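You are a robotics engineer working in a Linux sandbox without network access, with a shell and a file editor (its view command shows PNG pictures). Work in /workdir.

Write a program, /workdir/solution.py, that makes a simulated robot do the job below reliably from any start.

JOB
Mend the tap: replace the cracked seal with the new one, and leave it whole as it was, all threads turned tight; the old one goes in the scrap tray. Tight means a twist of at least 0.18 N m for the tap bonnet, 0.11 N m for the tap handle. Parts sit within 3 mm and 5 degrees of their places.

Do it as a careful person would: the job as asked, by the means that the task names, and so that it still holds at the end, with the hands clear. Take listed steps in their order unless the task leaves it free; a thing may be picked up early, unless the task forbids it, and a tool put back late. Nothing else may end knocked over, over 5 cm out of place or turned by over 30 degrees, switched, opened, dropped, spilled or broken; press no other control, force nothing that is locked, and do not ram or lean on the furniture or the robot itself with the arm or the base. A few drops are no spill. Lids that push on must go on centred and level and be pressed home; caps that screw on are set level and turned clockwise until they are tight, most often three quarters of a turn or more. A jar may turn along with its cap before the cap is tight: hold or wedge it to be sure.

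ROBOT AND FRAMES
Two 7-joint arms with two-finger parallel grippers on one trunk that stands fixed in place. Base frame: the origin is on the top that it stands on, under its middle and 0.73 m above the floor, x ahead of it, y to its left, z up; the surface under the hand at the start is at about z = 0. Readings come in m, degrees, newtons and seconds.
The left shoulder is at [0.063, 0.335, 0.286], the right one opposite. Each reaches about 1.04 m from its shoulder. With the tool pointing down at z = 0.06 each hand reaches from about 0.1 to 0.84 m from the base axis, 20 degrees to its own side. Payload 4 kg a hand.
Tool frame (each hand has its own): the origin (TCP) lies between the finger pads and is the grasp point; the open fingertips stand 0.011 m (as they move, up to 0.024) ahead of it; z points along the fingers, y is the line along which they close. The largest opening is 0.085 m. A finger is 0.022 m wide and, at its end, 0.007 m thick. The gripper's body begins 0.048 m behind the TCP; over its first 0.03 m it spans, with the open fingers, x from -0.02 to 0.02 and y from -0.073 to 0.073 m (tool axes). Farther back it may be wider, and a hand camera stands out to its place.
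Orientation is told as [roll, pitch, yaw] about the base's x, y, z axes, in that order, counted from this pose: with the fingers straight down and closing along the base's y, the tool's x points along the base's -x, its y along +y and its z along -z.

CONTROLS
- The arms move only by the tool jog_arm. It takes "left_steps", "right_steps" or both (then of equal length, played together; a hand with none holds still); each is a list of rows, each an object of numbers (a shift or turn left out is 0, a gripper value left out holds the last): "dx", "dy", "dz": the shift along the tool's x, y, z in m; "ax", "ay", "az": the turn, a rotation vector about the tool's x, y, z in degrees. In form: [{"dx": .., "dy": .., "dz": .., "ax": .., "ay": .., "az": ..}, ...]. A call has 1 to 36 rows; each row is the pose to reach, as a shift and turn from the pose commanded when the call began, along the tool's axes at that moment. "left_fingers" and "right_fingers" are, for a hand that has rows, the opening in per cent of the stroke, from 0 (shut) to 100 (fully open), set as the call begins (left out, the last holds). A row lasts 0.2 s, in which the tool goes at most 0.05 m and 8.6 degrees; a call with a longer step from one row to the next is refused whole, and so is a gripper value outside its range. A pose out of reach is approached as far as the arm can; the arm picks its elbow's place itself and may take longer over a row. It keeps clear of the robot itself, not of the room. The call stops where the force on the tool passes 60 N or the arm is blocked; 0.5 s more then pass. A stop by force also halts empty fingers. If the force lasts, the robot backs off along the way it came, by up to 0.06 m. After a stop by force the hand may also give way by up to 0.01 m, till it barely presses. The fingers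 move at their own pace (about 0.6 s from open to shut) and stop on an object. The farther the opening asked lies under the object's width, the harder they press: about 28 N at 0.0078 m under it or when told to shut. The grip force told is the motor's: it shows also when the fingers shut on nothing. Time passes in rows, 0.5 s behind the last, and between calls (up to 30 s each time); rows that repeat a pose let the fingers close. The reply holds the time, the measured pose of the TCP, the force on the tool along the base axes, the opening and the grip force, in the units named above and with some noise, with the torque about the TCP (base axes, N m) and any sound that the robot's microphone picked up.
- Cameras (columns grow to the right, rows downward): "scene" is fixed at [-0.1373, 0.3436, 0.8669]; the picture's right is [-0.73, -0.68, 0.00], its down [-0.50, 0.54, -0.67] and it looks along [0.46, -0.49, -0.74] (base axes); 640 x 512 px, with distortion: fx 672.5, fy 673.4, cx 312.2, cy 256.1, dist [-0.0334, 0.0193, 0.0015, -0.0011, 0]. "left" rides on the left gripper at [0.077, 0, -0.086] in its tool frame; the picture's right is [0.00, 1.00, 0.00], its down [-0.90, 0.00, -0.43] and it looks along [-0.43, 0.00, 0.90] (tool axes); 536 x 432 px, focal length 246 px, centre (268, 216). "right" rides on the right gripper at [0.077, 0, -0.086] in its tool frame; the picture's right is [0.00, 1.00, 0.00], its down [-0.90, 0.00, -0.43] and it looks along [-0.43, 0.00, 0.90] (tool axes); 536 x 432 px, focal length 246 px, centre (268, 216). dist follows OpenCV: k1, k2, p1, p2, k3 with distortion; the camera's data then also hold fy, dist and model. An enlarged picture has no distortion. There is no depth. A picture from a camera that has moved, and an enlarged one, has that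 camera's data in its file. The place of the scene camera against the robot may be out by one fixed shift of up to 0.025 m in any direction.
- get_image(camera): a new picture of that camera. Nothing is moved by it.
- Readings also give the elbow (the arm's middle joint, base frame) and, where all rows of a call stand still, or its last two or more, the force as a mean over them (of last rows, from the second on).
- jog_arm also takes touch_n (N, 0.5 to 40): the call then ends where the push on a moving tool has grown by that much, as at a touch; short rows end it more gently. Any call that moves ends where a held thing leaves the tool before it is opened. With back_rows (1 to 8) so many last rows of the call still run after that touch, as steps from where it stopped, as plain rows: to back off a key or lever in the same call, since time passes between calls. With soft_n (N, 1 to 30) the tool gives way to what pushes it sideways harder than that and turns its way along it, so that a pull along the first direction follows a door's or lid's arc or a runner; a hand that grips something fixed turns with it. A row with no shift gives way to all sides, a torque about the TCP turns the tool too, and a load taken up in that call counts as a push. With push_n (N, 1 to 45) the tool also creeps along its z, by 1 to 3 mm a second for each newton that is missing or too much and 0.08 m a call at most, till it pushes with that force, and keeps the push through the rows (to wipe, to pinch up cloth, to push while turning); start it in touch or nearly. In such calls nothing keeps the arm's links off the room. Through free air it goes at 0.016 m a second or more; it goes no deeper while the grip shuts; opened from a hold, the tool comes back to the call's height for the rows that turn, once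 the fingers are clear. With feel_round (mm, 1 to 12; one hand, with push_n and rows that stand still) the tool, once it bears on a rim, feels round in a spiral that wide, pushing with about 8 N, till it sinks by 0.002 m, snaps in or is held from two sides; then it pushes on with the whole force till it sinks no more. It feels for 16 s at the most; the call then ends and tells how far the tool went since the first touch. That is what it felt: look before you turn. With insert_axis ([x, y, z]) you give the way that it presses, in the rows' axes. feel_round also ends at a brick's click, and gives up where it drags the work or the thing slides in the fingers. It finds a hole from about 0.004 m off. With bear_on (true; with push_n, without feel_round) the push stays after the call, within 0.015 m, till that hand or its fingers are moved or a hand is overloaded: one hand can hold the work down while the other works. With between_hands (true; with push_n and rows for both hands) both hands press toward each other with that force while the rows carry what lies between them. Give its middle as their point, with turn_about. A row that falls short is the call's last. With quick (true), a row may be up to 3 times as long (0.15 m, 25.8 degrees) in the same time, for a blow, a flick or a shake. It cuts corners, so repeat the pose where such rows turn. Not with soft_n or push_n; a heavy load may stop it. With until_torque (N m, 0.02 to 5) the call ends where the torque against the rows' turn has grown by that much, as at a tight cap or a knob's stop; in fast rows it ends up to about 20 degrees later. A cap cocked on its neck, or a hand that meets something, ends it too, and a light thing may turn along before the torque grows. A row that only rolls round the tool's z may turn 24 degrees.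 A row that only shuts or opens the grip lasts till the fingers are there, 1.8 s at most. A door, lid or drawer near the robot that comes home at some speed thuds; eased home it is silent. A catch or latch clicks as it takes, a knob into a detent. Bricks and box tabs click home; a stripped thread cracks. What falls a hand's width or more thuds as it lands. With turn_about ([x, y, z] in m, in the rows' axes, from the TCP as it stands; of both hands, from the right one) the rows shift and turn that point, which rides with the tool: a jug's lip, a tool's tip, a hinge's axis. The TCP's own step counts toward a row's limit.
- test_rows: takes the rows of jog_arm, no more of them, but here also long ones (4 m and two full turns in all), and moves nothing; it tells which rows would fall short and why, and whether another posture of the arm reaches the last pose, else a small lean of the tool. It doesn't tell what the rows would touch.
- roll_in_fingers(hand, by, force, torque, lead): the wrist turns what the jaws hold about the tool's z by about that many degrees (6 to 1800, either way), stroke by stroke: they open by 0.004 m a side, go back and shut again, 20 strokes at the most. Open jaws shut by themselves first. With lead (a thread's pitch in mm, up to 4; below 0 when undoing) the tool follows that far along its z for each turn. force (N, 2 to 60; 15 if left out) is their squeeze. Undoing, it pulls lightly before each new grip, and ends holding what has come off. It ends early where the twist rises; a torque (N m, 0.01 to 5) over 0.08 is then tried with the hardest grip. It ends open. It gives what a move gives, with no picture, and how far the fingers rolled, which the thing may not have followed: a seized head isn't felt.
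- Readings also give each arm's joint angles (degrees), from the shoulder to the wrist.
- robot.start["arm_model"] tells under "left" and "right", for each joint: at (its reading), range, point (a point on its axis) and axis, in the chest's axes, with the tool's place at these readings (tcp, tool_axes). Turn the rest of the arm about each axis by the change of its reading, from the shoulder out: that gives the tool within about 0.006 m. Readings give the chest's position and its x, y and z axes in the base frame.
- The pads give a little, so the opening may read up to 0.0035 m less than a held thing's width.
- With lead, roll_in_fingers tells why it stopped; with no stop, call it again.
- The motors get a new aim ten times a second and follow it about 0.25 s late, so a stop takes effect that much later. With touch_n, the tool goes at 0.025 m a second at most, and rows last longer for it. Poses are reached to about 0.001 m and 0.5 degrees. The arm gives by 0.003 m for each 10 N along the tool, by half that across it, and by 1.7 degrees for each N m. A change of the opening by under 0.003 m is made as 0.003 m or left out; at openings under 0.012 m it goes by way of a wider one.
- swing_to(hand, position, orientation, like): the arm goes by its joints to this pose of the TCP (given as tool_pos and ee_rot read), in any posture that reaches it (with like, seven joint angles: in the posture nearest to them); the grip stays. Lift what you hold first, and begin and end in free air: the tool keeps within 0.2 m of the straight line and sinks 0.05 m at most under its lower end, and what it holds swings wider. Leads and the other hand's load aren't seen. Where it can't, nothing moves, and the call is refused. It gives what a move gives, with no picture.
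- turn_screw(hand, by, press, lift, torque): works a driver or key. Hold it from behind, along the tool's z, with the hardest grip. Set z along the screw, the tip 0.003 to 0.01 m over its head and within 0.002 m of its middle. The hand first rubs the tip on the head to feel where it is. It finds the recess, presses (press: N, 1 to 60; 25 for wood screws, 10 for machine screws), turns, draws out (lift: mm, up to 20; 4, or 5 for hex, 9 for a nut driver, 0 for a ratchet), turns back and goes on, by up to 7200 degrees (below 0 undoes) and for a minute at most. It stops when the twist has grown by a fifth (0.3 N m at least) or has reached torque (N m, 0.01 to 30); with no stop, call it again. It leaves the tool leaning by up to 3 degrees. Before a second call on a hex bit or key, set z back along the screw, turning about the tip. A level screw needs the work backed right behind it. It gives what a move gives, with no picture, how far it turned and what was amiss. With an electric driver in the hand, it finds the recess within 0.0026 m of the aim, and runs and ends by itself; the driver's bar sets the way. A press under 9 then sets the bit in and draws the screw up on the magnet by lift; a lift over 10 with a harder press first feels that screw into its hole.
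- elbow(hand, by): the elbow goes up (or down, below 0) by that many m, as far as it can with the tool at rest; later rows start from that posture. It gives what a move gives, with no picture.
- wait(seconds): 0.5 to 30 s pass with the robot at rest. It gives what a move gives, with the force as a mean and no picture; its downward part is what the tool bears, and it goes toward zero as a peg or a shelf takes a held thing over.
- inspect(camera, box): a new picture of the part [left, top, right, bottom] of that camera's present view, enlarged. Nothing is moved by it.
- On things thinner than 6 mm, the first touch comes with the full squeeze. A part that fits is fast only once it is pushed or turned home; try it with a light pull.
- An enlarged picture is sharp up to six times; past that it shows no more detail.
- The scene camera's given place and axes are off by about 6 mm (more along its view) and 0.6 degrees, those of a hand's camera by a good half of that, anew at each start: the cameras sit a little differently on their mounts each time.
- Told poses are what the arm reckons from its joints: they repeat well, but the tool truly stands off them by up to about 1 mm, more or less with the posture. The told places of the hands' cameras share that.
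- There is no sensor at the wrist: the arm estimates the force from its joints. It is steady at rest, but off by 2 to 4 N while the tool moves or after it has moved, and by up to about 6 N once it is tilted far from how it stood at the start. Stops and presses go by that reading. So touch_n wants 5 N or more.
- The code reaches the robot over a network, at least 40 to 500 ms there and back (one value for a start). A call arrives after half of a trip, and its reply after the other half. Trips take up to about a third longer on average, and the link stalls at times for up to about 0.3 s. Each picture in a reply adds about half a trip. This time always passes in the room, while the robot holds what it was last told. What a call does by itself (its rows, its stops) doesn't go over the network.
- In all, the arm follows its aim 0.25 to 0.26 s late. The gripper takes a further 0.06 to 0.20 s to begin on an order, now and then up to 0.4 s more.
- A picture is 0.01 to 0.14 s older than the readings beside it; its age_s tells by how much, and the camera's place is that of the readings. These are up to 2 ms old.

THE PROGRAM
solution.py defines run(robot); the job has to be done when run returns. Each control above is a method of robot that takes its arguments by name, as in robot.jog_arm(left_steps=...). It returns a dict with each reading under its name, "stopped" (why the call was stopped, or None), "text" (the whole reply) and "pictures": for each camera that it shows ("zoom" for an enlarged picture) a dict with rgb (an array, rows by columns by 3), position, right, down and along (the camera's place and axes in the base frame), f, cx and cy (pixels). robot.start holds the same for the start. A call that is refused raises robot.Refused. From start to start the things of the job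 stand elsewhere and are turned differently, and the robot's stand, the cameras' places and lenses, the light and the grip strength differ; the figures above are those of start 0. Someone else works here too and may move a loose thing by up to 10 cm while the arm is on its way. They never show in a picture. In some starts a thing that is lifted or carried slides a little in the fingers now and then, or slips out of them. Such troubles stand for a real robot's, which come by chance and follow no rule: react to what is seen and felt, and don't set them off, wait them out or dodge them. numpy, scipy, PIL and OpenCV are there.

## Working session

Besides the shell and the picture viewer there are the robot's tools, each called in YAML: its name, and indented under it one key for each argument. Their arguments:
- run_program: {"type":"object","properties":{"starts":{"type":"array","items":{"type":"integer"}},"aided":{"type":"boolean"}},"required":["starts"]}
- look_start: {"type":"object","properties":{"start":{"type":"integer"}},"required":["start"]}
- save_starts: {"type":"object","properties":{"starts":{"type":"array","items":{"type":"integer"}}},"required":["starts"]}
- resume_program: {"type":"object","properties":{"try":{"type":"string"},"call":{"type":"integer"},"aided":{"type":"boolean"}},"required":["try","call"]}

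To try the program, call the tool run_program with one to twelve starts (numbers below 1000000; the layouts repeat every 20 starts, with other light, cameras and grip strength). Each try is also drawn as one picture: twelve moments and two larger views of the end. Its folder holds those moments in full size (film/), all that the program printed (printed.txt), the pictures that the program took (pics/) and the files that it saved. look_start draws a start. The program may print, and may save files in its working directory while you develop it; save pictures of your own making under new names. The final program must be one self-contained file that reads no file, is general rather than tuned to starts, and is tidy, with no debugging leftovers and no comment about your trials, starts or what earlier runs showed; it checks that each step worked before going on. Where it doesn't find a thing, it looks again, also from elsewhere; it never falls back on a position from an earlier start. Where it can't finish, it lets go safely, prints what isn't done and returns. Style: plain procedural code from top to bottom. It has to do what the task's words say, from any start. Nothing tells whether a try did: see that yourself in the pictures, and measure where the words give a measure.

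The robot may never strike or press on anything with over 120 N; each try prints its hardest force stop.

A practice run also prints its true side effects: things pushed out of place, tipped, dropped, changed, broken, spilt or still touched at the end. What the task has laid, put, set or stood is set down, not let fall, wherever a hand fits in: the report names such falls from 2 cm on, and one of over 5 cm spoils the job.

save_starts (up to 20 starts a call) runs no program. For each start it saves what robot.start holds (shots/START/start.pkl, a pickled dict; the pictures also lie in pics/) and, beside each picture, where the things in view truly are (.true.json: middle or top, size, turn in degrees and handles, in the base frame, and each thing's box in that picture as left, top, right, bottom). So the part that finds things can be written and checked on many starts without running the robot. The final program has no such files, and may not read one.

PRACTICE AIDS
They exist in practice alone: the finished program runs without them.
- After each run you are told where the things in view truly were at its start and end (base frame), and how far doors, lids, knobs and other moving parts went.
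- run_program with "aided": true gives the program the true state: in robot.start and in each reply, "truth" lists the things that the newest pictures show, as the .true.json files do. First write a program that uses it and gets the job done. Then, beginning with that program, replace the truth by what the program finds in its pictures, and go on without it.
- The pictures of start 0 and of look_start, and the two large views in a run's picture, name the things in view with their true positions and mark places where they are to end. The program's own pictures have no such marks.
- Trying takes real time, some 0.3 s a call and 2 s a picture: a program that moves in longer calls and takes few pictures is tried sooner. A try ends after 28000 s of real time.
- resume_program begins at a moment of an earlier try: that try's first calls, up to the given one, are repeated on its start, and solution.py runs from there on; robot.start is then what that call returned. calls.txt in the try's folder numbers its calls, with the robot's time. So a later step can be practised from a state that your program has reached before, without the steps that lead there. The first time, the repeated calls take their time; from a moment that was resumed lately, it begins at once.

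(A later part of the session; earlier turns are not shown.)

```bash
cd /workdir/w; cat build.sh; wc -l p_head.py v_core.py v_plan.py p_move.py p_job.py d_hooks.py; cat p_head.py; cat v_core.py
```

```text
cd /workdir/w
cat p_head.py v_core.py > all.py; printf '\n\n' >> all.py; cat v_plan.py p_move.py p_job.py >> all.py
if [ "$1" = final ]; then cp all.py ../solution.py; else cat all.py d_hooks.py $2 > ../solution.py; fi
python3 lint.py; python3 -c "import ast;ast.parse(open('/workdir/solution.py').read())"
   64 p_head.py
  256 v_core.py
  170 v_plan.py
  325 p_move.py
  575 p_job.py
   90 d_hooks.py
 1480 total
"""Mend the tap: handle and bonnet off, cracked seal into the scrap tray, new seal on, all screwed tight again.

Lengths are in metres unless marked. A pose is [x, y, z, roll, pitch, yaw] of a tool, angles in degrees;
its pitch is called the lean. One arm works at a time while the other waits at its side.
"""
import cv2
import numpy as np
from scipy.optimize import least_squares
from scipy.spatial.transform import Rotation

UP = np.array([0.0, 0.0, 1.0])
SIDE = {'left': 1, 'right': -1}
SHOULDER = np.array([0.063, 0.335, 0.286])
PARKED = [-45, 0, 0, 86, 0, 94, 125]  # joint angles of a waiting arm
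YAWS = range(-150, 151, 15)
LEANS = (-35, -20, -10, 0, 10, 20, 35, 45, 55)
TOO_AWKWARD = 40
STUD_TOP = 0.127
TRAY_FLOOR = 0.004
STROKE = 120  # degrees of one turn of the wrist on a thread
TIGHT = 0.23  # N m that a thread has to bear

# The table top as a map of square cells.
CELL = 0.002
CELLS = np.stack(np.meshgrid(np.arange(-0.1, 0.78, CELL), np.arange(-0.56, 0.6, CELL), 0.0, indexing='ij'), -1)[:, :, 0]
WORK_AREA = (CELLS[..., 0] > -0.06) & (CELLS[..., 0] < 0.56) & (abs(CELLS[..., 1] - 0.02) < 0.48)
MAST_CELLS = (abs(CELLS[..., 0] + 0.02) < 0.09) & (abs(CELLS[..., 1]) < 0.034) | (np.linalg.norm(CELLS, axis=2) < 0.05)
ARM_CELLS = np.hypot(CELLS[..., 0] - SHOULDER[0], abs(CELLS[..., 1]) - SHOULDER[1]) < 0.048
ROBOT_CELLS = MAST_CELLS | ARM_CELLS

# Edges of a finger pad as its camera sees them: both ends (mm, y from the pad's face), points, brighter side.
PAD_EDGES = [((8, 0.2, 21.45), (-8, 0.2, 21.45), 12, -1), ((-11.2, 0.2, 19), (-11.2, 0.2, -12), 20, -1),
             ((10.9, 5.5, 17.75), (10.9, 2.5, 17.75), 6, -1), ((10.9, 6.8, -12), (10.9, 6.8, 10), 10, 1),
             ((10.9, 1.7, 17), (10.9, 1.7, -12), 12, 1), ((10.9, 3, -16.2), (10.9, 6.5, -16.2), 8, 1),
             ((-11.2, 0.8, -16.1), (-11.2, 3, -16.1), 5, -1)]

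# The round parts. profile, rims, flanks and bore are (radius, height) in mm; seat is the height of the centre on
# the whole tap; the pads shut to `shut` and hold `grip` above the centre, `depth` ahead of the tool's origin.
# The seals have no thread (no turns), are soft, and are the same either way up.
HANDLE = dict(name='handle', width=0.0305, height=0.079, taper=0.058, seat=0.1535, pitch=0.00125, turns=6,
              shut=0.0185, grip=0.0245, depth=0.0, bore=[(0, 0), (0, 79)],
              profile=[(12, 0), (12, 17), (11.2, 18), (15.5, 59), (15.5, 72), (10, 79)],
              rims=[(12, 0), (12, 17), (15.7, 59), (15.8, 66), (15.5, 72), (10, 79)],
              flanks=[((12, 1), (12, 16), 5), ((11.4, 20), (15.3, 57), 14)])
BONNET = dict(name='bonnet', width=0.034, height=0.023, taper=0.0, seat=0.0895, pitch=0.0015, turns=3,
              shut=0.022, grip=0.0, depth=0.016, bore=[(12.6, 0), (12.4, 20), (5.4, 21), (5.4, 23)],
              profile=[(17.1, 0), (17.1, 19), (16.3, 22), (15.6, 23)],
              rims=[(17, 0), (13, 0), (17.1, 18.9), (15.55, 23), (5.6, 22.9)], flanks=[((17, 1), (17, 18), 6)])
NEW_SEAL = dict(name='new seal', width=0.0207, height=0.011, taper=0.0, seat=0.0915, pitch=0.0, turns=0,
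                shut=0.017, grip=0.0, depth=0.021, bore=[(5.2, 0), (5.2, 11)],
                profile=[(9.7, 0), (10.5, 0.7), (10.5, 10.3), (9.7, 11)],
                rims=[(6.3, 0), (5.2, 1), (10.5, 0.7), (10.5, 10.3), (5.2, 10), (6.3, 11)],
                flanks=[((10.5, 1), (10.5, 10), 4)])
OLD_SEAL = dict(NEW_SEAL, name='cracked seal')
PARTS = (HANDLE, BONNET, OLD_SEAL, NEW_SEAL)

state = {}  # the robot, its last readings, the commanded poses, the cameras, the working hand, what it holds
world = {}  # where things were last seen


class Setback(Exception):
    """Something did not go as planned."""


# ---------------------------------------------------------------- pictures and edges

def unit(v):
    return v / np.linalg.norm(v, axis=-1, keepdims=True)


def turned(rotvec):
    return Rotation.from_rotvec(rotvec).as_matrix()


def project(pic, points):
    """Pixel places of points of the base frame."""
    d = np.asarray(points) - pic['position']
    scale = pic['f'] / np.maximum(d @ pic['along'], 1e-3)
    return np.stack([pic['cx'] + scale * (d @ pic['right']), pic['cy'] + scale * (d @ pic['down'])], -1)


def sample(image, uv):
    flat = (uv.reshape(len(uv), -1, 2) - 0.5).astype(np.float32)
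    values = cv2.remap(image, flat[..., 0], flat[..., 1], cv2.INTER_LINEAR, borderMode=cv2.BORDER_REPLICATE)
    return values.reshape(uv.shape[:-1] + image.shape[2:])


def tones(pic, blur):
    """The picture blurred, on a scale that gives dark and bright edges a like weight."""
    if ('tones', blur) not in pic:
        pic['tones', blur] = 60 * np.log(cv2.GaussianBlur(pic['rgb'].astype(np.float32), (0, 0), blur) + 40)
    return pic['tones', blur]


def in_picture(pic, uv, margin=3):
    return ((uv > margin) & (uv < np.array(pic['rgb'].shape[1::-1]) - margin)).all(-1)


def in_pixels(pic, points, tangents):
    """Pixel places of edge points, and the directions across the edges."""
    uv = project(pic, points)
    along = unit(project(pic, points + 1e-4 * tangents) - uv)
    return uv, along[..., ::-1] * [1, -1]


def nearest_edges(pic, uv, across, sign, reach):
    """Offset to the clearest edge near each point, and a weight from 0 to 1 for it."""
    steps = np.arange(-reach - 1, reach + 1.01, 0.5)
    profile = sample(tones(pic, 1.0), uv[:, None] + steps[None, :, None] * across[:, None])
    change, steps = profile[:, 2:] - profile[:, :-2], steps[1:-1]
    strength = np.linalg.norm(change, axis=2) * (change.sum(2) * np.reshape(sign, (-1, 1)) >= 0)
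    peak = np.zeros_like(strength, bool)
    peak[:, 1:-1] = (strength[:, 1:-1] >= strength[:, :-2]) & (strength[:, 1:-1] > strength[:, 2:])
    worth = peak * strength / (strength + 6) * np.exp(-0.5 * (steps / reach) ** 2)
    k, rows = np.clip(worth.argmax(1), 1, len(steps) - 2), np.arange(len(uv))
    a, b, c = strength[rows, k - 1], strength[rows, k], strength[rows, k + 1]
    offset = steps[k] + 0.5 * np.clip((a - c) / (2 * (a - 2 * b + c) - 1e-9), -1, 1)
    return offset, b / (b + 2) * (b > 1.0) * peak[rows, k] * in_picture(pic, uv)


def fit_edges(pic, pixels, start, expected, spread, reach, sign=0):
    """One round of drawing a model's edges, pixels(values), onto those of the picture."""
    uv, across = pixels(start)
    offset, weight = nearest_edges(pic, uv, across, sign, reach)
    target, scale = uv + offset[:, None] * across, max(0.7, reach / 4)

    def misses(values):
        return ((pixels(values)[0] - target) * across).sum(1)

    def cost(values):
        e = misses(values) / scale
        return np.r_[weight * np.sign(e) * np.sqrt(np.log1p(e * e)), (values - expected) / spread]

    values = least_squares(cost, start, x_scale=spread, max_nfev=8).x
    matched = (abs(misses(values)) < 1.2) & (weight > 0)
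    return values, matched.sum() / max(in_picture(pic, uv).sum(), len(uv) / 2)


def best_shift(pic, points, tangents, shifts, width, sign=None):
    """The shift that lays the edge points best on edges about `width` pixels wide, and its score."""
    across = in_pixels(pic, points, tangents)[1] * width
    image = tones(pic, width / 2)
    scores = []
    for some in np.array_split(shifts, len(shifts) // 2000 + 1):
        uv = project(pic, points + some[:, None])
        change = sample(image, uv + across) - sample(image, uv - across)
        change = np.linalg.norm(change, axis=2) if sign is None else change.mean(2) * sign
        scores.append(np.mean(change / (abs(change) + 15) * in_picture(pic, uv), 1))
    scores = np.concatenate(scores)
    return shifts[scores.argmax()], scores.max()


def grid(step, *halves):
    axes = [np.arange(-round(half / step), round(half / step) + 1) * step for half in halves]
    return np.stack(np.meshgrid(*axes), -1).reshape(-1, len(halves))


def line(a, b, count):
    a, b = np.array(a, float), np.array(b, float)
    return np.linspace(a, b, count), np.tile(unit(b - a), (count, 1))


def joined(edges):
    return np.vstack([e[0] for e in edges]), np.vstack([e[1] for e in edges])


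# ---------------------------------------------------------------- the hand cameras' true places

def remounted(pic, mount):
    """The picture with its camera shifted and turned (tool axes) from the told place."""
    axes = pic['tool'][1]
    turn = turned(axes @ mount[3:])
    return dict(pic, position=pic['position'] + axes @ mount[:3],
                **{name: turn @ pic[name] for name in ('right', 'down', 'along')})


def fit_mount(pic):
    """How far a hand's camera is off its told place, from the edges of that hand's finger pads."""
    edges, sign = [], []
    for side in (1, -1):
        for a, b, count, brighter in PAD_EDGES:
            a, b = ((np.array(end) / 1000 + [0, pic['opening'] / 2, 0]) * [1, side, 1] for end in (a, b))
            edges.append(line(a, b, count))
            sign += [brighter * side] * count
    (origin, axes), (points, tangents), sign = pic['tool'], joined(edges), np.array(sign)
    points, tangents = origin + points @ axes.T, tangents @ axes.T
    shift, _ = best_shift(pic, points, tangents, grid(0.0007, 0.011, 0.009, 0.014) @ axes.T, 4, sign)
    mount, spread = np.r_[-shift @ axes, 0, 0, 0], np.array([0.003, 0.003, 0.004, 0.004, 0.004, 0.004])
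    for reach in (6, 4, 2, 2):
        mount, match = fit_edges(pic, lambda m: in_pixels(remounted(pic, m), points, tangents),
                                 mount, np.zeros(6), spread, reach, sign)
    return mount, match


# ---------------------------------------------------------------- round parts

def resting_height(part, axis):
    """How high a part's centre is over what it rests on."""
    radii, heights = np.array(part['profile']).T / 1000
    return np.max(radii * np.hypot(*axis[:2]) - (heights - part['height'] / 2) * axis[2])


def resting_axes(part):
    """The axes of a part that stands, that lies on its side, and that stands on its head: a list for each."""
    headings = np.radians(np.arange(0, 360 if part['turns'] else 180, 5 if part is HANDLE else 10))
    lying = [unit(np.array([np.cos(heading), np.sin(heading), part['taper']])) for heading in headings]
    return [[UP], lying] + [[-UP]] * bool(part['turns'])


def hidden_by_fingers(pic, points):
    origin, axes = pic['tool']
    eye, points = (pic['position'] - origin) @ axes, (points - origin) @ axes
    path = points[:, None] + np.linspace(0, 0.5, 40)[None, :, None] * (eye - points)[:, None]
    x, y, z = abs(path[..., 0]), abs(path[..., 1]) - pic['opening'] / 2, path[..., 2]
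    pads = (x < 0.012) & (y > -0.0005) & (y < 0.008) & (z < 0.025)
    links = (x < 0.016) & (y > 0.004) & (y < 0.025) & (z < 0.012)
    return (pads | links).any(1)


def outline(pic, part, centre, axis):
    """Points and tangents of the rims and flanks of a round part that the camera can see; a grip makes it oval."""
    radii, heights = np.array(part['profile']).T / 1000
    foot = centre - axis * heights[-1] / 2
    eye = pic['position'] - foot
    eye_height = eye @ axis
    eye_out = np.linalg.norm(eye - eye_height * axis)
    u = (eye - eye_height * axis) / eye_out
    v = np.cross(axis, u)
    edges = []
    for radius, height in np.array(part['rims']) / 1000:
        angle = np.linspace(-np.pi, np.pi, int(16 + 2400 * radius), endpoint=False)[:, None]
        edges.append((foot + height * axis + radius * (np.cos(angle) * u + np.sin(angle) * v),
                      np.cos(angle) * v - np.sin(angle) * u))
    for (r0, z0), (r1, z1), count in part['flanks']:
        cosine = (r0 + (r1 - r0) / (z1 - z0) * (eye_height * 1000 - z0)) / 1000 / eye_out
        for side in (1, -1) if abs(cosine) < 1 else ():
            out = cosine * u + side * np.sqrt(1 - cosine ** 2) * v
            edges.append(line(foot + (r0 * out + z0 * axis) / 1000, foot + (r1 * out + z1 * axis) / 1000, count))
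    points, tangents = joined(edges)
    path = points[:, None] - foot + np.geomspace(0.0005, 0.1, 40)[None, :, None] * unit(pic['position'] - points)[:, None]
    up = path @ axis
    out = np.linalg.norm(path - up[..., None] * axis, axis=2)
    solid = (up > 2e-4) & (up < heights[-1] - 2e-4) & (out < np.interp(up, heights, radii) - 3e-4)
    solid &= out > np.interp(up, *(np.array(part['bore']).T[::-1] / 1000)) + 2e-4
    jaws, squash = pic['tool'][1][:, 1], max(0, 1 - pic['opening'] / part['width'])
    for direction, growth in ((jaws, -0.85 * squash), (np.cross(jaws, axis), 0.15 * squash)):
        points += growth * np.outer((points - centre) @ direction, direction)
    seen = np.flatnonzero(~solid.any(1) & ~hidden_by_fingers(pic, points))
    patches = np.round(project(pic, points[seen]) * np.linalg.norm(eye) / pic['f'] / 0.001)
    seen = seen[np.unique(patches, axis=0, return_index=True)[1]]
    return points[seen], tangents[seen]


def fit_part(pic, part, centre, axis, spread, frame=np.eye(3)):
    """A round part's centre and axis drawn onto the picture, and the share of its edges that match.

    spread tells how far it may shift along, and turn about, the axes of the frame.
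    """
    values, match = np.zeros(6), 0.0
    for reach in (6, 4, 2, 2):
        here, turn = centre + frame @ values[:3], turned(frame @ values[3:])
        points, tangents = outline(pic, part, here, turn @ axis)
        if len(points) < 20:
            return centre, axis, 0.0
        points, tangents = (points - here) @ turn, tangents @ turn

        def pixels(v):
            q = turned(frame @ v[3:])
            return in_pixels(pic, centre + frame @ v[:3] + points @ q.T, tangents @ q.T)

        values, match = fit_edges(pic, pixels, values, np.zeros(6), np.array(spread), reach)
    return centre + frame @ values[:3], turned(frame @ values[3:]) @ axis, match


def has_its_colour(pic, part, centre, axis):
    """The new seal is blue, and no other part is."""
    points = centre + 0.8 * (outline(pic, part, centre, axis)[0] - centre)
    colour = np.log(sample(pic['rgb'].astype(np.float32), project(pic, points)[None])[0] + 12)
    return (np.median(colour[:, 2] - colour[:, 0]) > 0.4) == (part is NEW_SEAL)


def find_part(pic, part, guesses, shifts, spread, frame=np.eye(3), width=3):
    """Centre, axis and match of the best fit of a part, starting from guesses (centre, axis) and shifts of them."""
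    starts = guesses[:1]
    for centre, axis in guesses:
        points, tangents = outline(pic, part, centre, axis)
        if len(points) >= 20:
            starts.append((centre + best_shift(pic, points, tangents, shifts, width)[0], axis))
    fits = [fit_part(pic, part, centre, axis, spread, frame) for centre, axis in starts]
    fits = [fit for fit in fits if fit[2] > 0.2 and has_its_colour(pic, part, *fit[:2])]
    return max(fits, key=lambda fit: fit[2], default=(*guesses[0], 0.0))


def find_near(pic, part, guesses, radius, leeway=0.0):
    """A part that rests within this radius of one of the guesses; leeway frees its height and its tilt."""
    pixel = np.linalg.norm(guesses[0][0] - pic['position']) / pic['f']
    step = max(3 * pixel, radius / 25)
    spread = [0.003, 0.003, 0.0001 + leeway, 0.005 + 30 * leeway, 0.005 + 30 * leeway, 0.1]
    return find_part(pic, part, guesses, grid(step, radius, radius, 0), spread, width=step / pixel)


def find_on_stud(pic, part, centre, rise):
    """A part on the stud, at this centre or up to `rise` above it."""
    shifts = grid(0.0006, 0.0012, 0.0012, rise / 2 + 0.003) + rise / 2 * UP
    return find_part(pic, part, [(centre, UP)], shifts, [0.0003, 0.0003, 0.003, 0.005, 0.005, 0.005])


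def find_in_fingers(pic, part, centre, axis):
    """A held part, in the tool's axes; it may have slid, or swung about the line of the jaws."""
    origin, axes = pic['tool']
    pivot, fits = centre + part['grip'] * axis, []
    for tilts, reach in (([0], 0.002), (range(-30, 31, 5), 0.012)):
        turns = [turned([0, np.radians(tilt), 0]) for tilt in tilts]
        guesses = [(origin + axes @ (pivot + turn @ (centre - pivot)), axes @ turn @ axis) for turn in turns]
        shifts = grid(0.0006, reach, 0, reach) @ axes.T
        fits.append(find_part(pic, part, guesses, shifts, [0.003, 0.001, 0.003, 0.03, 0.08, 0.03], axes))
        if fits[0][2] > 0.7:
            break
    seen, along, match = fits[-1] if fits[-1][2] > fits[0][2] + 0.05 else fits[0]
    return (seen - origin) @ axes, along @ axes, match
```

```bash
cd /workdir/w; cat v_plan.py; cat p_move.py
```

```text
# ---------------------------------------------------------------- the table seen from above

def plan_view(pic, z=0.0):
    """The picture laid onto the table's cells, as log colours against the table's own, and the cells seen."""
    points = CELLS + z * UP
    uv = project(pic, points)
    ray = unit(points - pic['position']) @ pic['tool'][1]
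    beside_gap = abs(ray[..., 1]) > pic['opening'] / 0.3 - 0.03
    behind_hand = (ray[..., 0] < -0.57 * ray[..., 2]) & beside_gap | (ray[..., 0] < -1.4 * ray[..., 2])
    seen = in_picture(pic, uv) & ~behind_hand
    colour = np.log(sample(cv2.GaussianBlur(pic['rgb'].astype(np.float32), (0, 0), 0.7), uv) + 12)
    return colour - np.median(colour[seen & WORK_AREA], axis=0), seen


def blobs(mask, least_area):
    """Masks of the connected patches of at least that area, the largest first."""
    count, labels, stats, _ = cv2.connectedComponentsWithStats(mask.astype(np.uint8))
    areas = stats[:, cv2.CC_STAT_AREA] * CELL ** 2
    return [labels == k for k in np.argsort(-areas) if k > 0 and areas[k] >= least_area]


def disc(radius):
    size = 2 * int(round(radius / CELL)) + 1
    return cv2.getStructuringElement(cv2.MORPH_ELLIPSE, (size, size))


def grown(mask, radius):
    return cv2.dilate(mask.astype(np.uint8), disc(radius)) > 0


def shrunk(mask, radius):
    return cv2.erode(mask.astype(np.uint8), disc(radius)) > 0


def hull(mask):
    filled = np.zeros(mask.shape, np.uint8)
    return cv2.fillConvexPoly(filled, cv2.convexHull(cv2.findNonZero(mask.astype(np.uint8))), 1) > 0


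def distances(place):
    return np.hypot(CELLS[..., 0] - place[0], CELLS[..., 1] - place[1])


def round_cells(place, radius):
    return distances(place) < radius


def box_cells(place, x0, x1, half_y):
    """The cells under a box, given in the axes of a place (x, y, heading)."""
    local = (CELLS - [place[0], place[1], 0]) @ turned(place[2] * UP)
    return (local[..., 0] > x0) & (local[..., 0] < x1) & (abs(local[..., 1]) < half_y)


def leaflet_cells(pic):
    colour, seen = plan_view(pic)
    pale = seen & (colour[..., 2] - colour[..., 0] > 0.2) & (colour[..., 1] > 0.2) & (CELLS[..., 0] > 0.15)
    found = blobs(grown(shrunk(pale, 0.004), 0.012), 0.012)
    return hull(found[0]) if found else np.zeros(seen.shape, bool)


def red_cells(pic, z):
    colour, seen = plan_view(pic, z)
    return seen & (colour[..., 0] - colour[..., 1] > 0.3)


def spot_tray(pic):
    """Place (x, y, heading) of the red tray, or None."""
    for blob in blobs(red_cells(pic, 0.025), 0.004):
        (x, y), sides, angle = cv2.minAreaRect(CELLS[blob][:, :2].astype(np.float32))
        if abs(max(sides) - 0.132) < 0.016 and abs(min(sides) - 0.102) < 0.016:
            return np.array([x, y, np.radians(angle if sides[0] > sides[1] else angle + 90)])
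    return None


def spot_blue(pic, printed):
    """Middle of the bluest seal-sized patch that is no print on the leaflet, or None."""
    colour, seen = plan_view(pic, 0.008)
    blue = colour[..., 2] - colour[..., 1]
    found = [b for b in blobs(seen & WORK_AREA & ~printed & ~ROBOT_CELLS & (blue > 0.48), 6e-5) if b.sum() * CELL ** 2 < 9e-4]
    return CELLS[max(found, key=lambda b: blue[b].max())].mean(0) + 0.0055 * UP if found else None


def plate_edges(place):
    """The top edges of the tap's base plate; the place is that of the tap's upright axis."""
    front, back, side, z = -0.0206, 0.1002, 0.0701, 0.0047
    edges = [line((front, -0.025, z), (front, -0.065, z), 8), line((front, 0.065, z), (front, 0.025, z), 8),
             line((-0.015, -side, z), (0.095, -side, z), 18), line((0.095, side, z), (-0.015, side, z), 18),
             line((back, -0.066, z), (back, -0.048, z), 5), line((back, 0.048, z), (back, 0.066, z), 5)]
    (points, tangents), turn = joined(edges), turned(place[2] * UP)
    return points @ turn.T + [place[0], place[1], 0], tangents @ turn.T


def fit_plate(pic, place, reaches):
    match = 0.0
    for reach in reaches:
        place, match = fit_edges(pic, lambda p: in_pixels(pic, *plate_edges(p)), place, place,
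                                 np.array([0.01, 0.01, 0.1]), reach)
    return place, match


def spot_tap(pic, printed):
    """Place (x, y, heading) of the tap, from its grey plate and the handle over it, or None."""
    colour, seen = plan_view(pic, 0.005)
    grey = seen & WORK_AREA & ~printed & ~ROBOT_CELLS & (colour[..., 2] - colour[..., 0] > 0.38)
    share = cv2.filter2D(grey.astype(np.float32), -1, disc(0.06) / disc(0.06).sum())
    if share.max() < 0.4:
        return None
    middle = CELLS[share > 0.9 * share.max()].mean(0)
    trials = []
    for heading in np.radians(np.arange(-180, 180, 5)):
        place = np.r_[middle[:2] - 0.04 * np.array([np.cos(heading), np.sin(heading)]), heading]
        shift, score = best_shift(pic, *plate_edges(place), grid(0.003, 0.03, 0.03, 0), 1.5)
        place[:2] += shift[:2]
        handle = outline(pic, HANDLE, np.r_[place[:2], HANDLE['seat']], UP)
        trials.append((score + best_shift(pic, *handle, grid(0.002, 0.004, 0.004, 0), 1.5)[1], place))
    place, match = fit_plate(pic, max(trials, key=lambda t: t[0])[1], (3, 2))
    return place if match > 0.55 else None


def clutter_cells(pic):
    """Cells that show something other than bare table, and the cells seen."""
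    colour, seen = plan_view(pic)
    smooth = cv2.medianBlur(colour, 5)
    odd = (smooth[..., 2] - smooth[..., 0] > 0.24) | (abs(smooth[..., 0] - smooth[..., 1]) > 0.2) | (smooth[..., 0] < -0.55)
    slope = np.hypot(*np.gradient(smooth[..., 0] + 0.5 * (smooth[..., 0] - smooth[..., 2])))
    return (odd | (slope > 0.045)) & shrunk(seen, 0.006), shrunk(seen, 0.006)


def far_edge(pics):
    """How far ahead the table ends, as seen in these pictures; the wall stands behind it."""
    views = [plan_view(pic) for pic in pics]
    bare = sum((seen & (abs(colour).max(2) < 0.5)).sum(1) for colour, seen in views)
    share = bare / np.maximum(sum(seen.sum(1) for _, seen in views), 50)
    return CELLS[share > 0.2, 0, 0].max()


def behind_parts(pic, parts):
    """The cells that these parts (part, centre, axis) hide in a picture."""
    cells = np.zeros(CELLS.shape[:2], bool)
    for part, centre, axis in parts:
        for k in np.linspace(-0.4, 0.4, 5):
            ray = centre + k * part['height'] * axis - pic['position']
            stretch = (0.01 - pic['position'][2]) / ray[2]
            cells |= round_cells(pic['position'] + stretch * ray, stretch * part['width'] / 2 + 0.005)
    return cells


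def novelty(pics, earlier, known):
    """For each cell, how much it looks like a small thing that is neither in the earlier pictures nor a known part."""
    total, views = 0.0, 0.0
    for pic in pics:
        alike = min(earlier, key=lambda old: np.linalg.norm(old['position'] - pic['position']))
        (now, seen), (before, seen_before) = plan_view(pic, 0.01), plan_view(alike, 0.01)
        change = np.maximum(cv2.erode(before, disc(0.002)) - now, now - cv2.dilate(before, disc(0.002))).max(2)
        seen &= seen_before & ~behind_parts(pic, known)
        total, views = total + np.clip(change / 0.4, 0, 1) * seen, views + seen
    mean = (total / np.maximum(views, 1.5)).astype(np.float32)
    near, around = (cv2.filter2D(mean, -1, disc(radius) / disc(radius).sum()) for radius in (0.012, 0.045))
    return (near - around) * WORK_AREA


def peaks(worth, count, apart):
    """The places of the highest values on the map, at least that far apart."""
    worth, places = worth.copy(), []
    for _ in range(count):
        places.append(CELLS[np.unravel_index(worth.argmax(), worth.shape)].copy())
        worth[round_cells(places[-1], apart)] = -np.inf
    return places




# ---------------------------------------------------------------- moving an arm

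def axes_of(pose):
    return Rotation.from_euler('xyz', pose[3:], degrees=True).as_matrix() @ np.diag([-1.0, 1.0, -1.0])


def raised(pose, by):
    return pose + [0, 0, by, 0, 0, 0]


def reading(hand, name):
    return np.array(state['readings'][f'{hand}_{name}'])


def measured(hand):
    return np.r_[reading(hand, 'tool_pos'), reading(hand, 'ee_rot')]


def rows_to(hand, poses):
    start = state['aim'][hand]
    axes, rows = axes_of(start), []
    for pose in poses:
        turn = Rotation.from_matrix(axes.T @ axes_of(pose)).as_rotvec(degrees=True)
        rows.append(dict(zip(('dx', 'dy', 'dz', 'ax', 'ay', 'az'), map(float, np.r_[(pose - start)[:3] @ axes, turn]))))
    return {f'{hand}_steps': rows}


def jog(hand, poses, opening=None, bound=False, **options):
    """Play these poses as rows; True unless the call was stopped. bound: the tool holds on to something fixed."""
    if opening is not None:
        options[f'{hand}_fingers'] = float(np.clip(opening / 0.085 * 100, 0, 100))
    state['readings'] = state['robot'].jog_arm(**rows_to(hand, poses), **options)
    stopped, miss = state['readings']['stopped'], measured(hand) - poses[-1]
    if stopped or np.linalg.norm(miss[:3]) > (0.006 if bound else 0.0015) or max(abs(miss[3:])) > 3:
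        state['aim'][hand] = measured(hand)
    else:
        state['aim'][hand] = poses[-1] + (0 if bound else 0.25) * miss
    if state['held'] and reading(state['hand'], 'finger_force') < 1.5:
        part, state['held'] = state['held'][0], None
        world['last seen'][part['name']] = measured(state['hand'])[:3]
        raise Setback(f"the {part['name']} has slipped out of the fingers")
    return not stopped


def straight(start, end, pace=0.04, turn=7.5):
    angle = np.linalg.norm(end[3:] - start[3:])
    count = int(max(1, np.ceil(np.linalg.norm(end[:3] - start[:3]) / pace), np.ceil(angle / turn)))
    return list(np.linspace(start, end, count + 1)[1:])


def path_by(corners, pace=0.04):
    return [pose for a, b in zip(corners, corners[1:]) if max(abs(a - b)) > 1e-6 for pose in straight(a, b, pace)]


def glide(hand, poses, opening=None, **options):
    """Play a path of any length; True unless it was stopped. A leaning hand draws the elbow down, so lift it often."""
    start = state['aim'][hand]
    leaning = max(abs(start[4]), abs(poses[-1][4])) > 25 and 'touch_n' not in options
    chunk = 4 if leaning else 18 if abs(poses[-1][5] - start[5]) > 150 else 32
    for k in range(0, len(poses), chunk):
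        rows = straight(state['aim'][hand], poses[k], 0.045, 8) + poses[k + 1:k + chunk]
        if not jog(hand, rows, opening if k == 0 else None, **options):
            return False
        if leaning and reading(hand, 'elbow')[2] < min(0.48, arm_points(hand, state['aim'][hand])[0][2] - 0.02):
            state['readings'] = state['robot'].elbow(hand=hand, by=0.2)
    return True


def feel_to(hand, pose, force=9, pace=0.005):
    """Go slowly toward a pose; True if nothing was touched on the way."""
    return glide(hand, straight(state['aim'][hand], pose, pace), touch_n=force)


def is_at(hand, pose):
    miss = measured(hand) - pose
    return np.linalg.norm(miss[:3]) < 0.003 and max(abs(miss[3:])) < 2


def go(hand, *waypoints, opening=None):
    """Go through free air by these poses, and make sure of the last one."""
    for _ in range(3):
        whole = glide(hand, path_by([state['aim'][hand], *waypoints]) + [waypoints[-1]], opening)
        if is_at(hand, waypoints[-1]):
            return
        if not whole:
            break
        waypoints = waypoints[-1:]
    raise Setback(f'the {hand} arm did not get to where it was sent')


def set_fingers(hand, opening):
    jog(hand, [state['aim'][hand]], opening, bound=True)


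# ---------------------------------------------------------------- room for the hand

def same_place(a, b):
    return b is not None and np.linalg.norm(a[:2] - b[:2]) < 0.009


def height_map(without=None):
    """How high things stand on each cell of the table, leaving out the stud and the parts at one place."""
    heights = world['clutter'].copy()
    tap, tray = world['tap'], world['tray']
    layers = [(box_cells(tap, -0.021, 0.1, 0.07), 0.0047), (box_cells(tap, -0.06, 0.115, 0.014), 0.075),
              (box_cells(tap, 0.045, 0.07, 0.028), 0.085), (box_cells(tap, 0.066, 0.078, 0.045), 0.106),
              (box_cells(tray, -0.066, 0.066, 0.051) & ~box_cells(tray, -0.062, 0.062, 0.047), 0.026),
              (box_cells(tray, -0.066, 0.066, 0.051), TRAY_FLOOR),
              (world['leaflet'], 0.27), (MAST_CELLS, 0.108), (ARM_CELLS, 0.34)]
    if not same_place(tap, without):
        layers.append((round_cells(tap, 0.017), STUD_TOP))
    for part, centre, axis in world['parts'].values():
        if not same_place(centre, without):
            layers += [(round_cells(centre + k * part['height'] * axis, part['width'] / 2),
                        centre[2] + resting_height(part, -axis)) for k in (-0.35, 0, 0.35)]
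    for cells, height in layers:
        heights[cells] = np.maximum(heights[cells], height)
    return heights


def obstacles(without=None):
    """The tops of the things that stand on the table, as a thinned list of points."""
    heights = cv2.dilate(height_map(without), np.ones((3, 3), np.uint8))[1::3, 1::3]
    return (CELLS[1::3, 1::3] + heights[..., None] * UP)[heights > 0.006]


def hand_balls(opening):
    """The hand as balls (x, y, z, radius) in tool axes."""
    balls = [(0, 0, z, 0.047) for z in (-0.11, -0.16, -0.21, -0.26, -0.31)]
    for side in (1, -1):
        pad = opening / 2 + 0.004
        balls += [(x, side * pad, z, 0.005) for x in (-0.007, 0.007) for z in (0.019, 0.005)]
        balls += [(0, side * (pad + 0.009), -0.008, 0.015), (0, side * (pad / 2 + 0.031), -0.035, 0.018),
                  (0, side * 0.044, -0.068, 0.024), (0.085, side * 0.01, -0.097, 0.028)]
    return np.array(balls)


def placed(balls, pose):
    return np.c_[pose[:3] + balls[:, :3] @ axes_of(pose).T, balls[:, 3]]


def clearance(balls, tops):
    """The least gap between these balls and the things on the table, up to 0.05."""
    near = tops[np.linalg.norm(tops[:, :2] - balls[:, :2].mean(0), axis=1) < 0.28]
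    gaps = balls[:, None, :3] - near
    gaps[..., 2] = np.maximum(gaps[..., 2], 0)
    return min(0.05, (np.linalg.norm(gaps, axis=2) - balls[:, 3:]).min(initial=1))


def arm_points(hand, pose):
    """Elbow and wrist of an arm that holds this pose with its elbow up."""
    wrist = pose[:3] - 0.3125 * axes_of(pose)[:, 2]
    out = wrist - SHOULDER * [1, SIDE[hand], 1]
    reach = np.linalg.norm(out)
    slope = np.arcsin(out[2] / reach) - np.arccos(np.clip((reach ** 2 - 0.0783) / (0.6286 * reach), -1, 1))
    return wrist - 0.3143 * (np.cos(slope) * unit(out * [1, 1, 0]) + np.sin(slope) * UP), wrist


def bearing(hand, place):
    """The yaw at which the hand's camera would point at its own shoulder: the wrist's end of travel."""
    return np.degrees(np.arctan2(place[1] - SIDE[hand] * SHOULDER[1], place[0] - SHOULDER[0]))


def easy_yaw(hand, place, wish=0.0):
    return np.clip(wish, *np.sort(bearing(hand, place) + SIDE[hand] * np.array([50, 250])))


def strain(hand, pose):
    """How awkward a pose is for this arm: under 1 is comfortable."""
    axes, (elbow, wrist) = axes_of(pose), arm_points(hand, pose)
    reach, camera = np.linalg.norm(wrist - SHOULDER * [1, SIDE[hand], 1]), pose[:3] + axes @ [0.085, 0, -0.097]
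    cramped = max(0, 0.29 - reach) + max(0, reach - 0.68) + 10 * max(0, 0.04 - camera[2])
    bend = np.degrees(np.arccos(axes[:, 2] @ unit(wrist - elbow)))
    twisted = abs(pose[5] - easy_yaw(hand, wrist, pose[5])) / 2 + max(0, bend - 105)
    return (cramped / 0.016) ** 2 + (twisted / 5) ** 2 + (pose[4] / 22) ** 2 + abs(pose[5]) / 150


def awkwardness(hand, pose, opening, tops):
    """The arm's strain at a pose, plus how hemmed in the hand is there."""
    cost, balls = strain(hand, pose), placed(hand_balls(opening), pose)
    forearm = np.c_[np.linspace(*arm_points(hand, pose), 5), np.full(5, 0.07)]
    if (cost > TOO_AWKWARD or max(np.r_[balls, forearm] @ [1, 0, 0, 1]) > world['wall']
            or clearance(balls + [0, 0, 0.05, 0], tops) < 0.006 or clearance(forearm, tops[tops[:, 2] < 0.3]) < 0):
        return np.inf
    crowding = ((0.05 - clearance(balls, tops)) / 0.036) ** 8
    return cost + 30 * crowding / (30 + crowding)


def route(hand, goal):
    """Waypoints to a pose: up as far as needed, across with the hand nearly upright, and straight down."""
    start, balls, tops = state['aim'][hand], hand_balls(float(reading(hand, 'width'))), obstacles()
    if state['held']:
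        part, centre, axis = state['held']
        balls = np.vstack([balls] + [[*(centre + axis * k * part['height'] / 2), part['width'] / 2] for k in (-0.7, 0.7)])
    if np.linalg.norm((goal - start)[:2]) < 0.012 and max(abs(goal - start)[3:]) < 12:
        return [goal]
    tops, options = tops[tops[:, 2] < 0.3], []
    for level in np.arange(min(start[2], goal[2]), 0.37, 0.02).tolist() + [0.37]:
        ends = [raised(pose, max(0, level - pose[2])) for pose in (start, goal)]
        corners = ends[:1] + [np.r_[end[:4], np.clip(end[4], -12, 12), end[5]] for end in ends] + ends[1:]
        gap = min(clearance(placed(balls, pose), tops) for pose in corners[:1] + path_by(corners, 0.02))
        options.append((min(gap, 0.022), -level, corners))
        if gap > 0.022:
            break
    return max(options, key=lambda option: option[:2])[2] + [goal]


def travel(hand, goal, opening=None):
    go(hand, *route(hand, goal), opening=opening)


def park(hand):
    """Take an arm to its own side, with the elbow straight up."""
    pose = np.array([0.28, 0.55 * SIDE[hand], 0.42, 0, 0, 100 * SIDE[hand]])
    if not is_at(hand, pose):
        travel(hand, pose)
    if reading(hand, 'elbow')[2] < 0.69:
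        state['readings'] = state['robot'].swing_to(hand=hand, position=pose[:3].tolist(), orientation=pose[3:].tolist(),
                                                    like=PARKED)
        state['aim'][hand] = measured(hand)


def work_with(hand):
    """Make this the working hand, with the other one out of its way."""
    park('left' if hand == 'right' else 'right')
    state['hand'] = hand


def first_in_reach(options):
    """Hand and last pose of the least costly of the options (cost, hand, poses) that its arm can follow."""
    for cost, hand, poses in sorted(options, key=lambda option: option[0])[:40]:
        if cost < np.inf:
            work_with(hand)
            text = state['robot'].test_rows(**rows_to(hand, route(hand, poses[0]) + poses[1:]))['text']
            if 'fall short' not in text:
                return hand, poses[-1]
    raise Setback('neither arm has a clear way to the place')


def hover(hands, place, height, yaw, opening):
    """Bring one of these hands over a place, turned about so; gives the hand."""
    tops = obstacles()
    poses = [np.r_[place[:2], height + higher, 0, 0, turn] for turn in YAWS for higher in (0, 0.06)]
    hand, pose = first_in_reach([(awkwardness(hand, pose, opening, tops) + abs(pose[5] - yaw) / 40
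                                  + 50 * (pose[2] - height) + 2 * (hand != state['hand']), hand, [pose])
                                 for hand in hands for pose in poses])
    travel(hand, pose, opening)
    return hand


# ---------------------------------------------------------------- looking

def with_tool(hand, pic):
    pose = measured(hand)
    return remounted(dict(pic, tool=(pose[:3], axes_of(pose)), opening=float(reading(hand, 'width'))), state['mount'][hand])


def wide_view(hand):
    pic = with_tool(hand, state['robot'].get_image(camera=hand)['pictures'][hand])
    origin, axes = pic['tool']
    state['camera'][hand] = dict(pic, position=(pic['position'] - origin) @ axes,
                                 **{name: pic[name] @ axes for name in ('right', 'down', 'along')})
    return pic


def close_view(hand, centre, radius):
    """An enlarged picture of a ball of that radius round a point."""
    camera, pose = state['camera'][hand], measured(hand)
    point = (centre - pose[:3]) @ axes_of(pose)
    size = np.array(camera['rgb'].shape[1::-1])
    share = np.clip(2 * camera['f'] * radius / max((point - camera['position']) @ camera['along'], 0.01) / size[1], 0.18, 1)
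    corner = np.clip(project(camera, point) - share * size / 2, 0, (1 - share) * size)
    box = [int(v) for v in (*corner, *np.minimum(corner + share * size, size))]
    return with_tool(hand, state['robot'].inspect(camera=hand, box=box)['pictures']['zoom'])


def calibrate(hand):
    """Find the true place of a hand's camera, with the table for a background to the fingers."""
    for yaw in (0, 60, -60, 120, -120):
        hover([hand], (max(world['tap'][0], 0.27), world['tap'][1]), 0.27, yaw, 0.05)
        wide_view(hand)
        pose = measured(hand)
        mount, match = fit_mount(close_view(hand, pose[:3] - 0.004 * axes_of(pose)[:, 2], 0.033))
        if match > 0.8:
            state['mount'][hand] = mount
            return
    raise Setback(f'the {hand} camera gives no clear picture of its fingers')


def view_of(hand, part, centre, margin):
    return close_view(hand, centre, np.hypot(part['height'], part['width']) / 2 + margin + 0.004)


def see_part(hand, part, centre, axis, radius):
    """Note and give the centre and axis of a part that should be within this radius of that centre."""
    centre, axis, match = find_near(view_of(hand, part, centre, radius), part, [(centre, axis)], radius)
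    if match < 0.45:
        world['parts'].pop(part['name'], None)
        raise Setback(f"the {part['name']} is not where it should be")
    world['parts'][part['name']] = (part, centre, axis)
    world['last seen'][part['name']] = centre
    return centre, axis


def height_on_stud(hand, part, rise):
    """How far over its seat the part is seen on the stud, up to about `rise`; None if it is not seen there."""
    seat = on_stud(part['seat'])
    centre, _, match = find_on_stud(view_of(hand, part, seat + rise / 2 * UP, rise / 2 + 0.004), part, seat, rise)
    if match < 0.55:
        return None
    world['parts'][part['name']] = (part, on_stud(max(centre[2], seat[2])), UP)
    return centre[2] - seat[2]


def see_held(hand):
    """Measure how the held part sits in the fingers; True if it sits as it was thought to."""
    part, centre, axis = state['held']
    seen, along, match = find_in_fingers(view_of(hand, part, held_centre(hand), 0.004), part, centre, axis)
    if match > 0.45:
        state['held'] = (part, seen, along)
    return match <= 0.45 or np.linalg.norm(seen - centre) < 0.001 and along @ axis > np.cos(np.radians(2))
```

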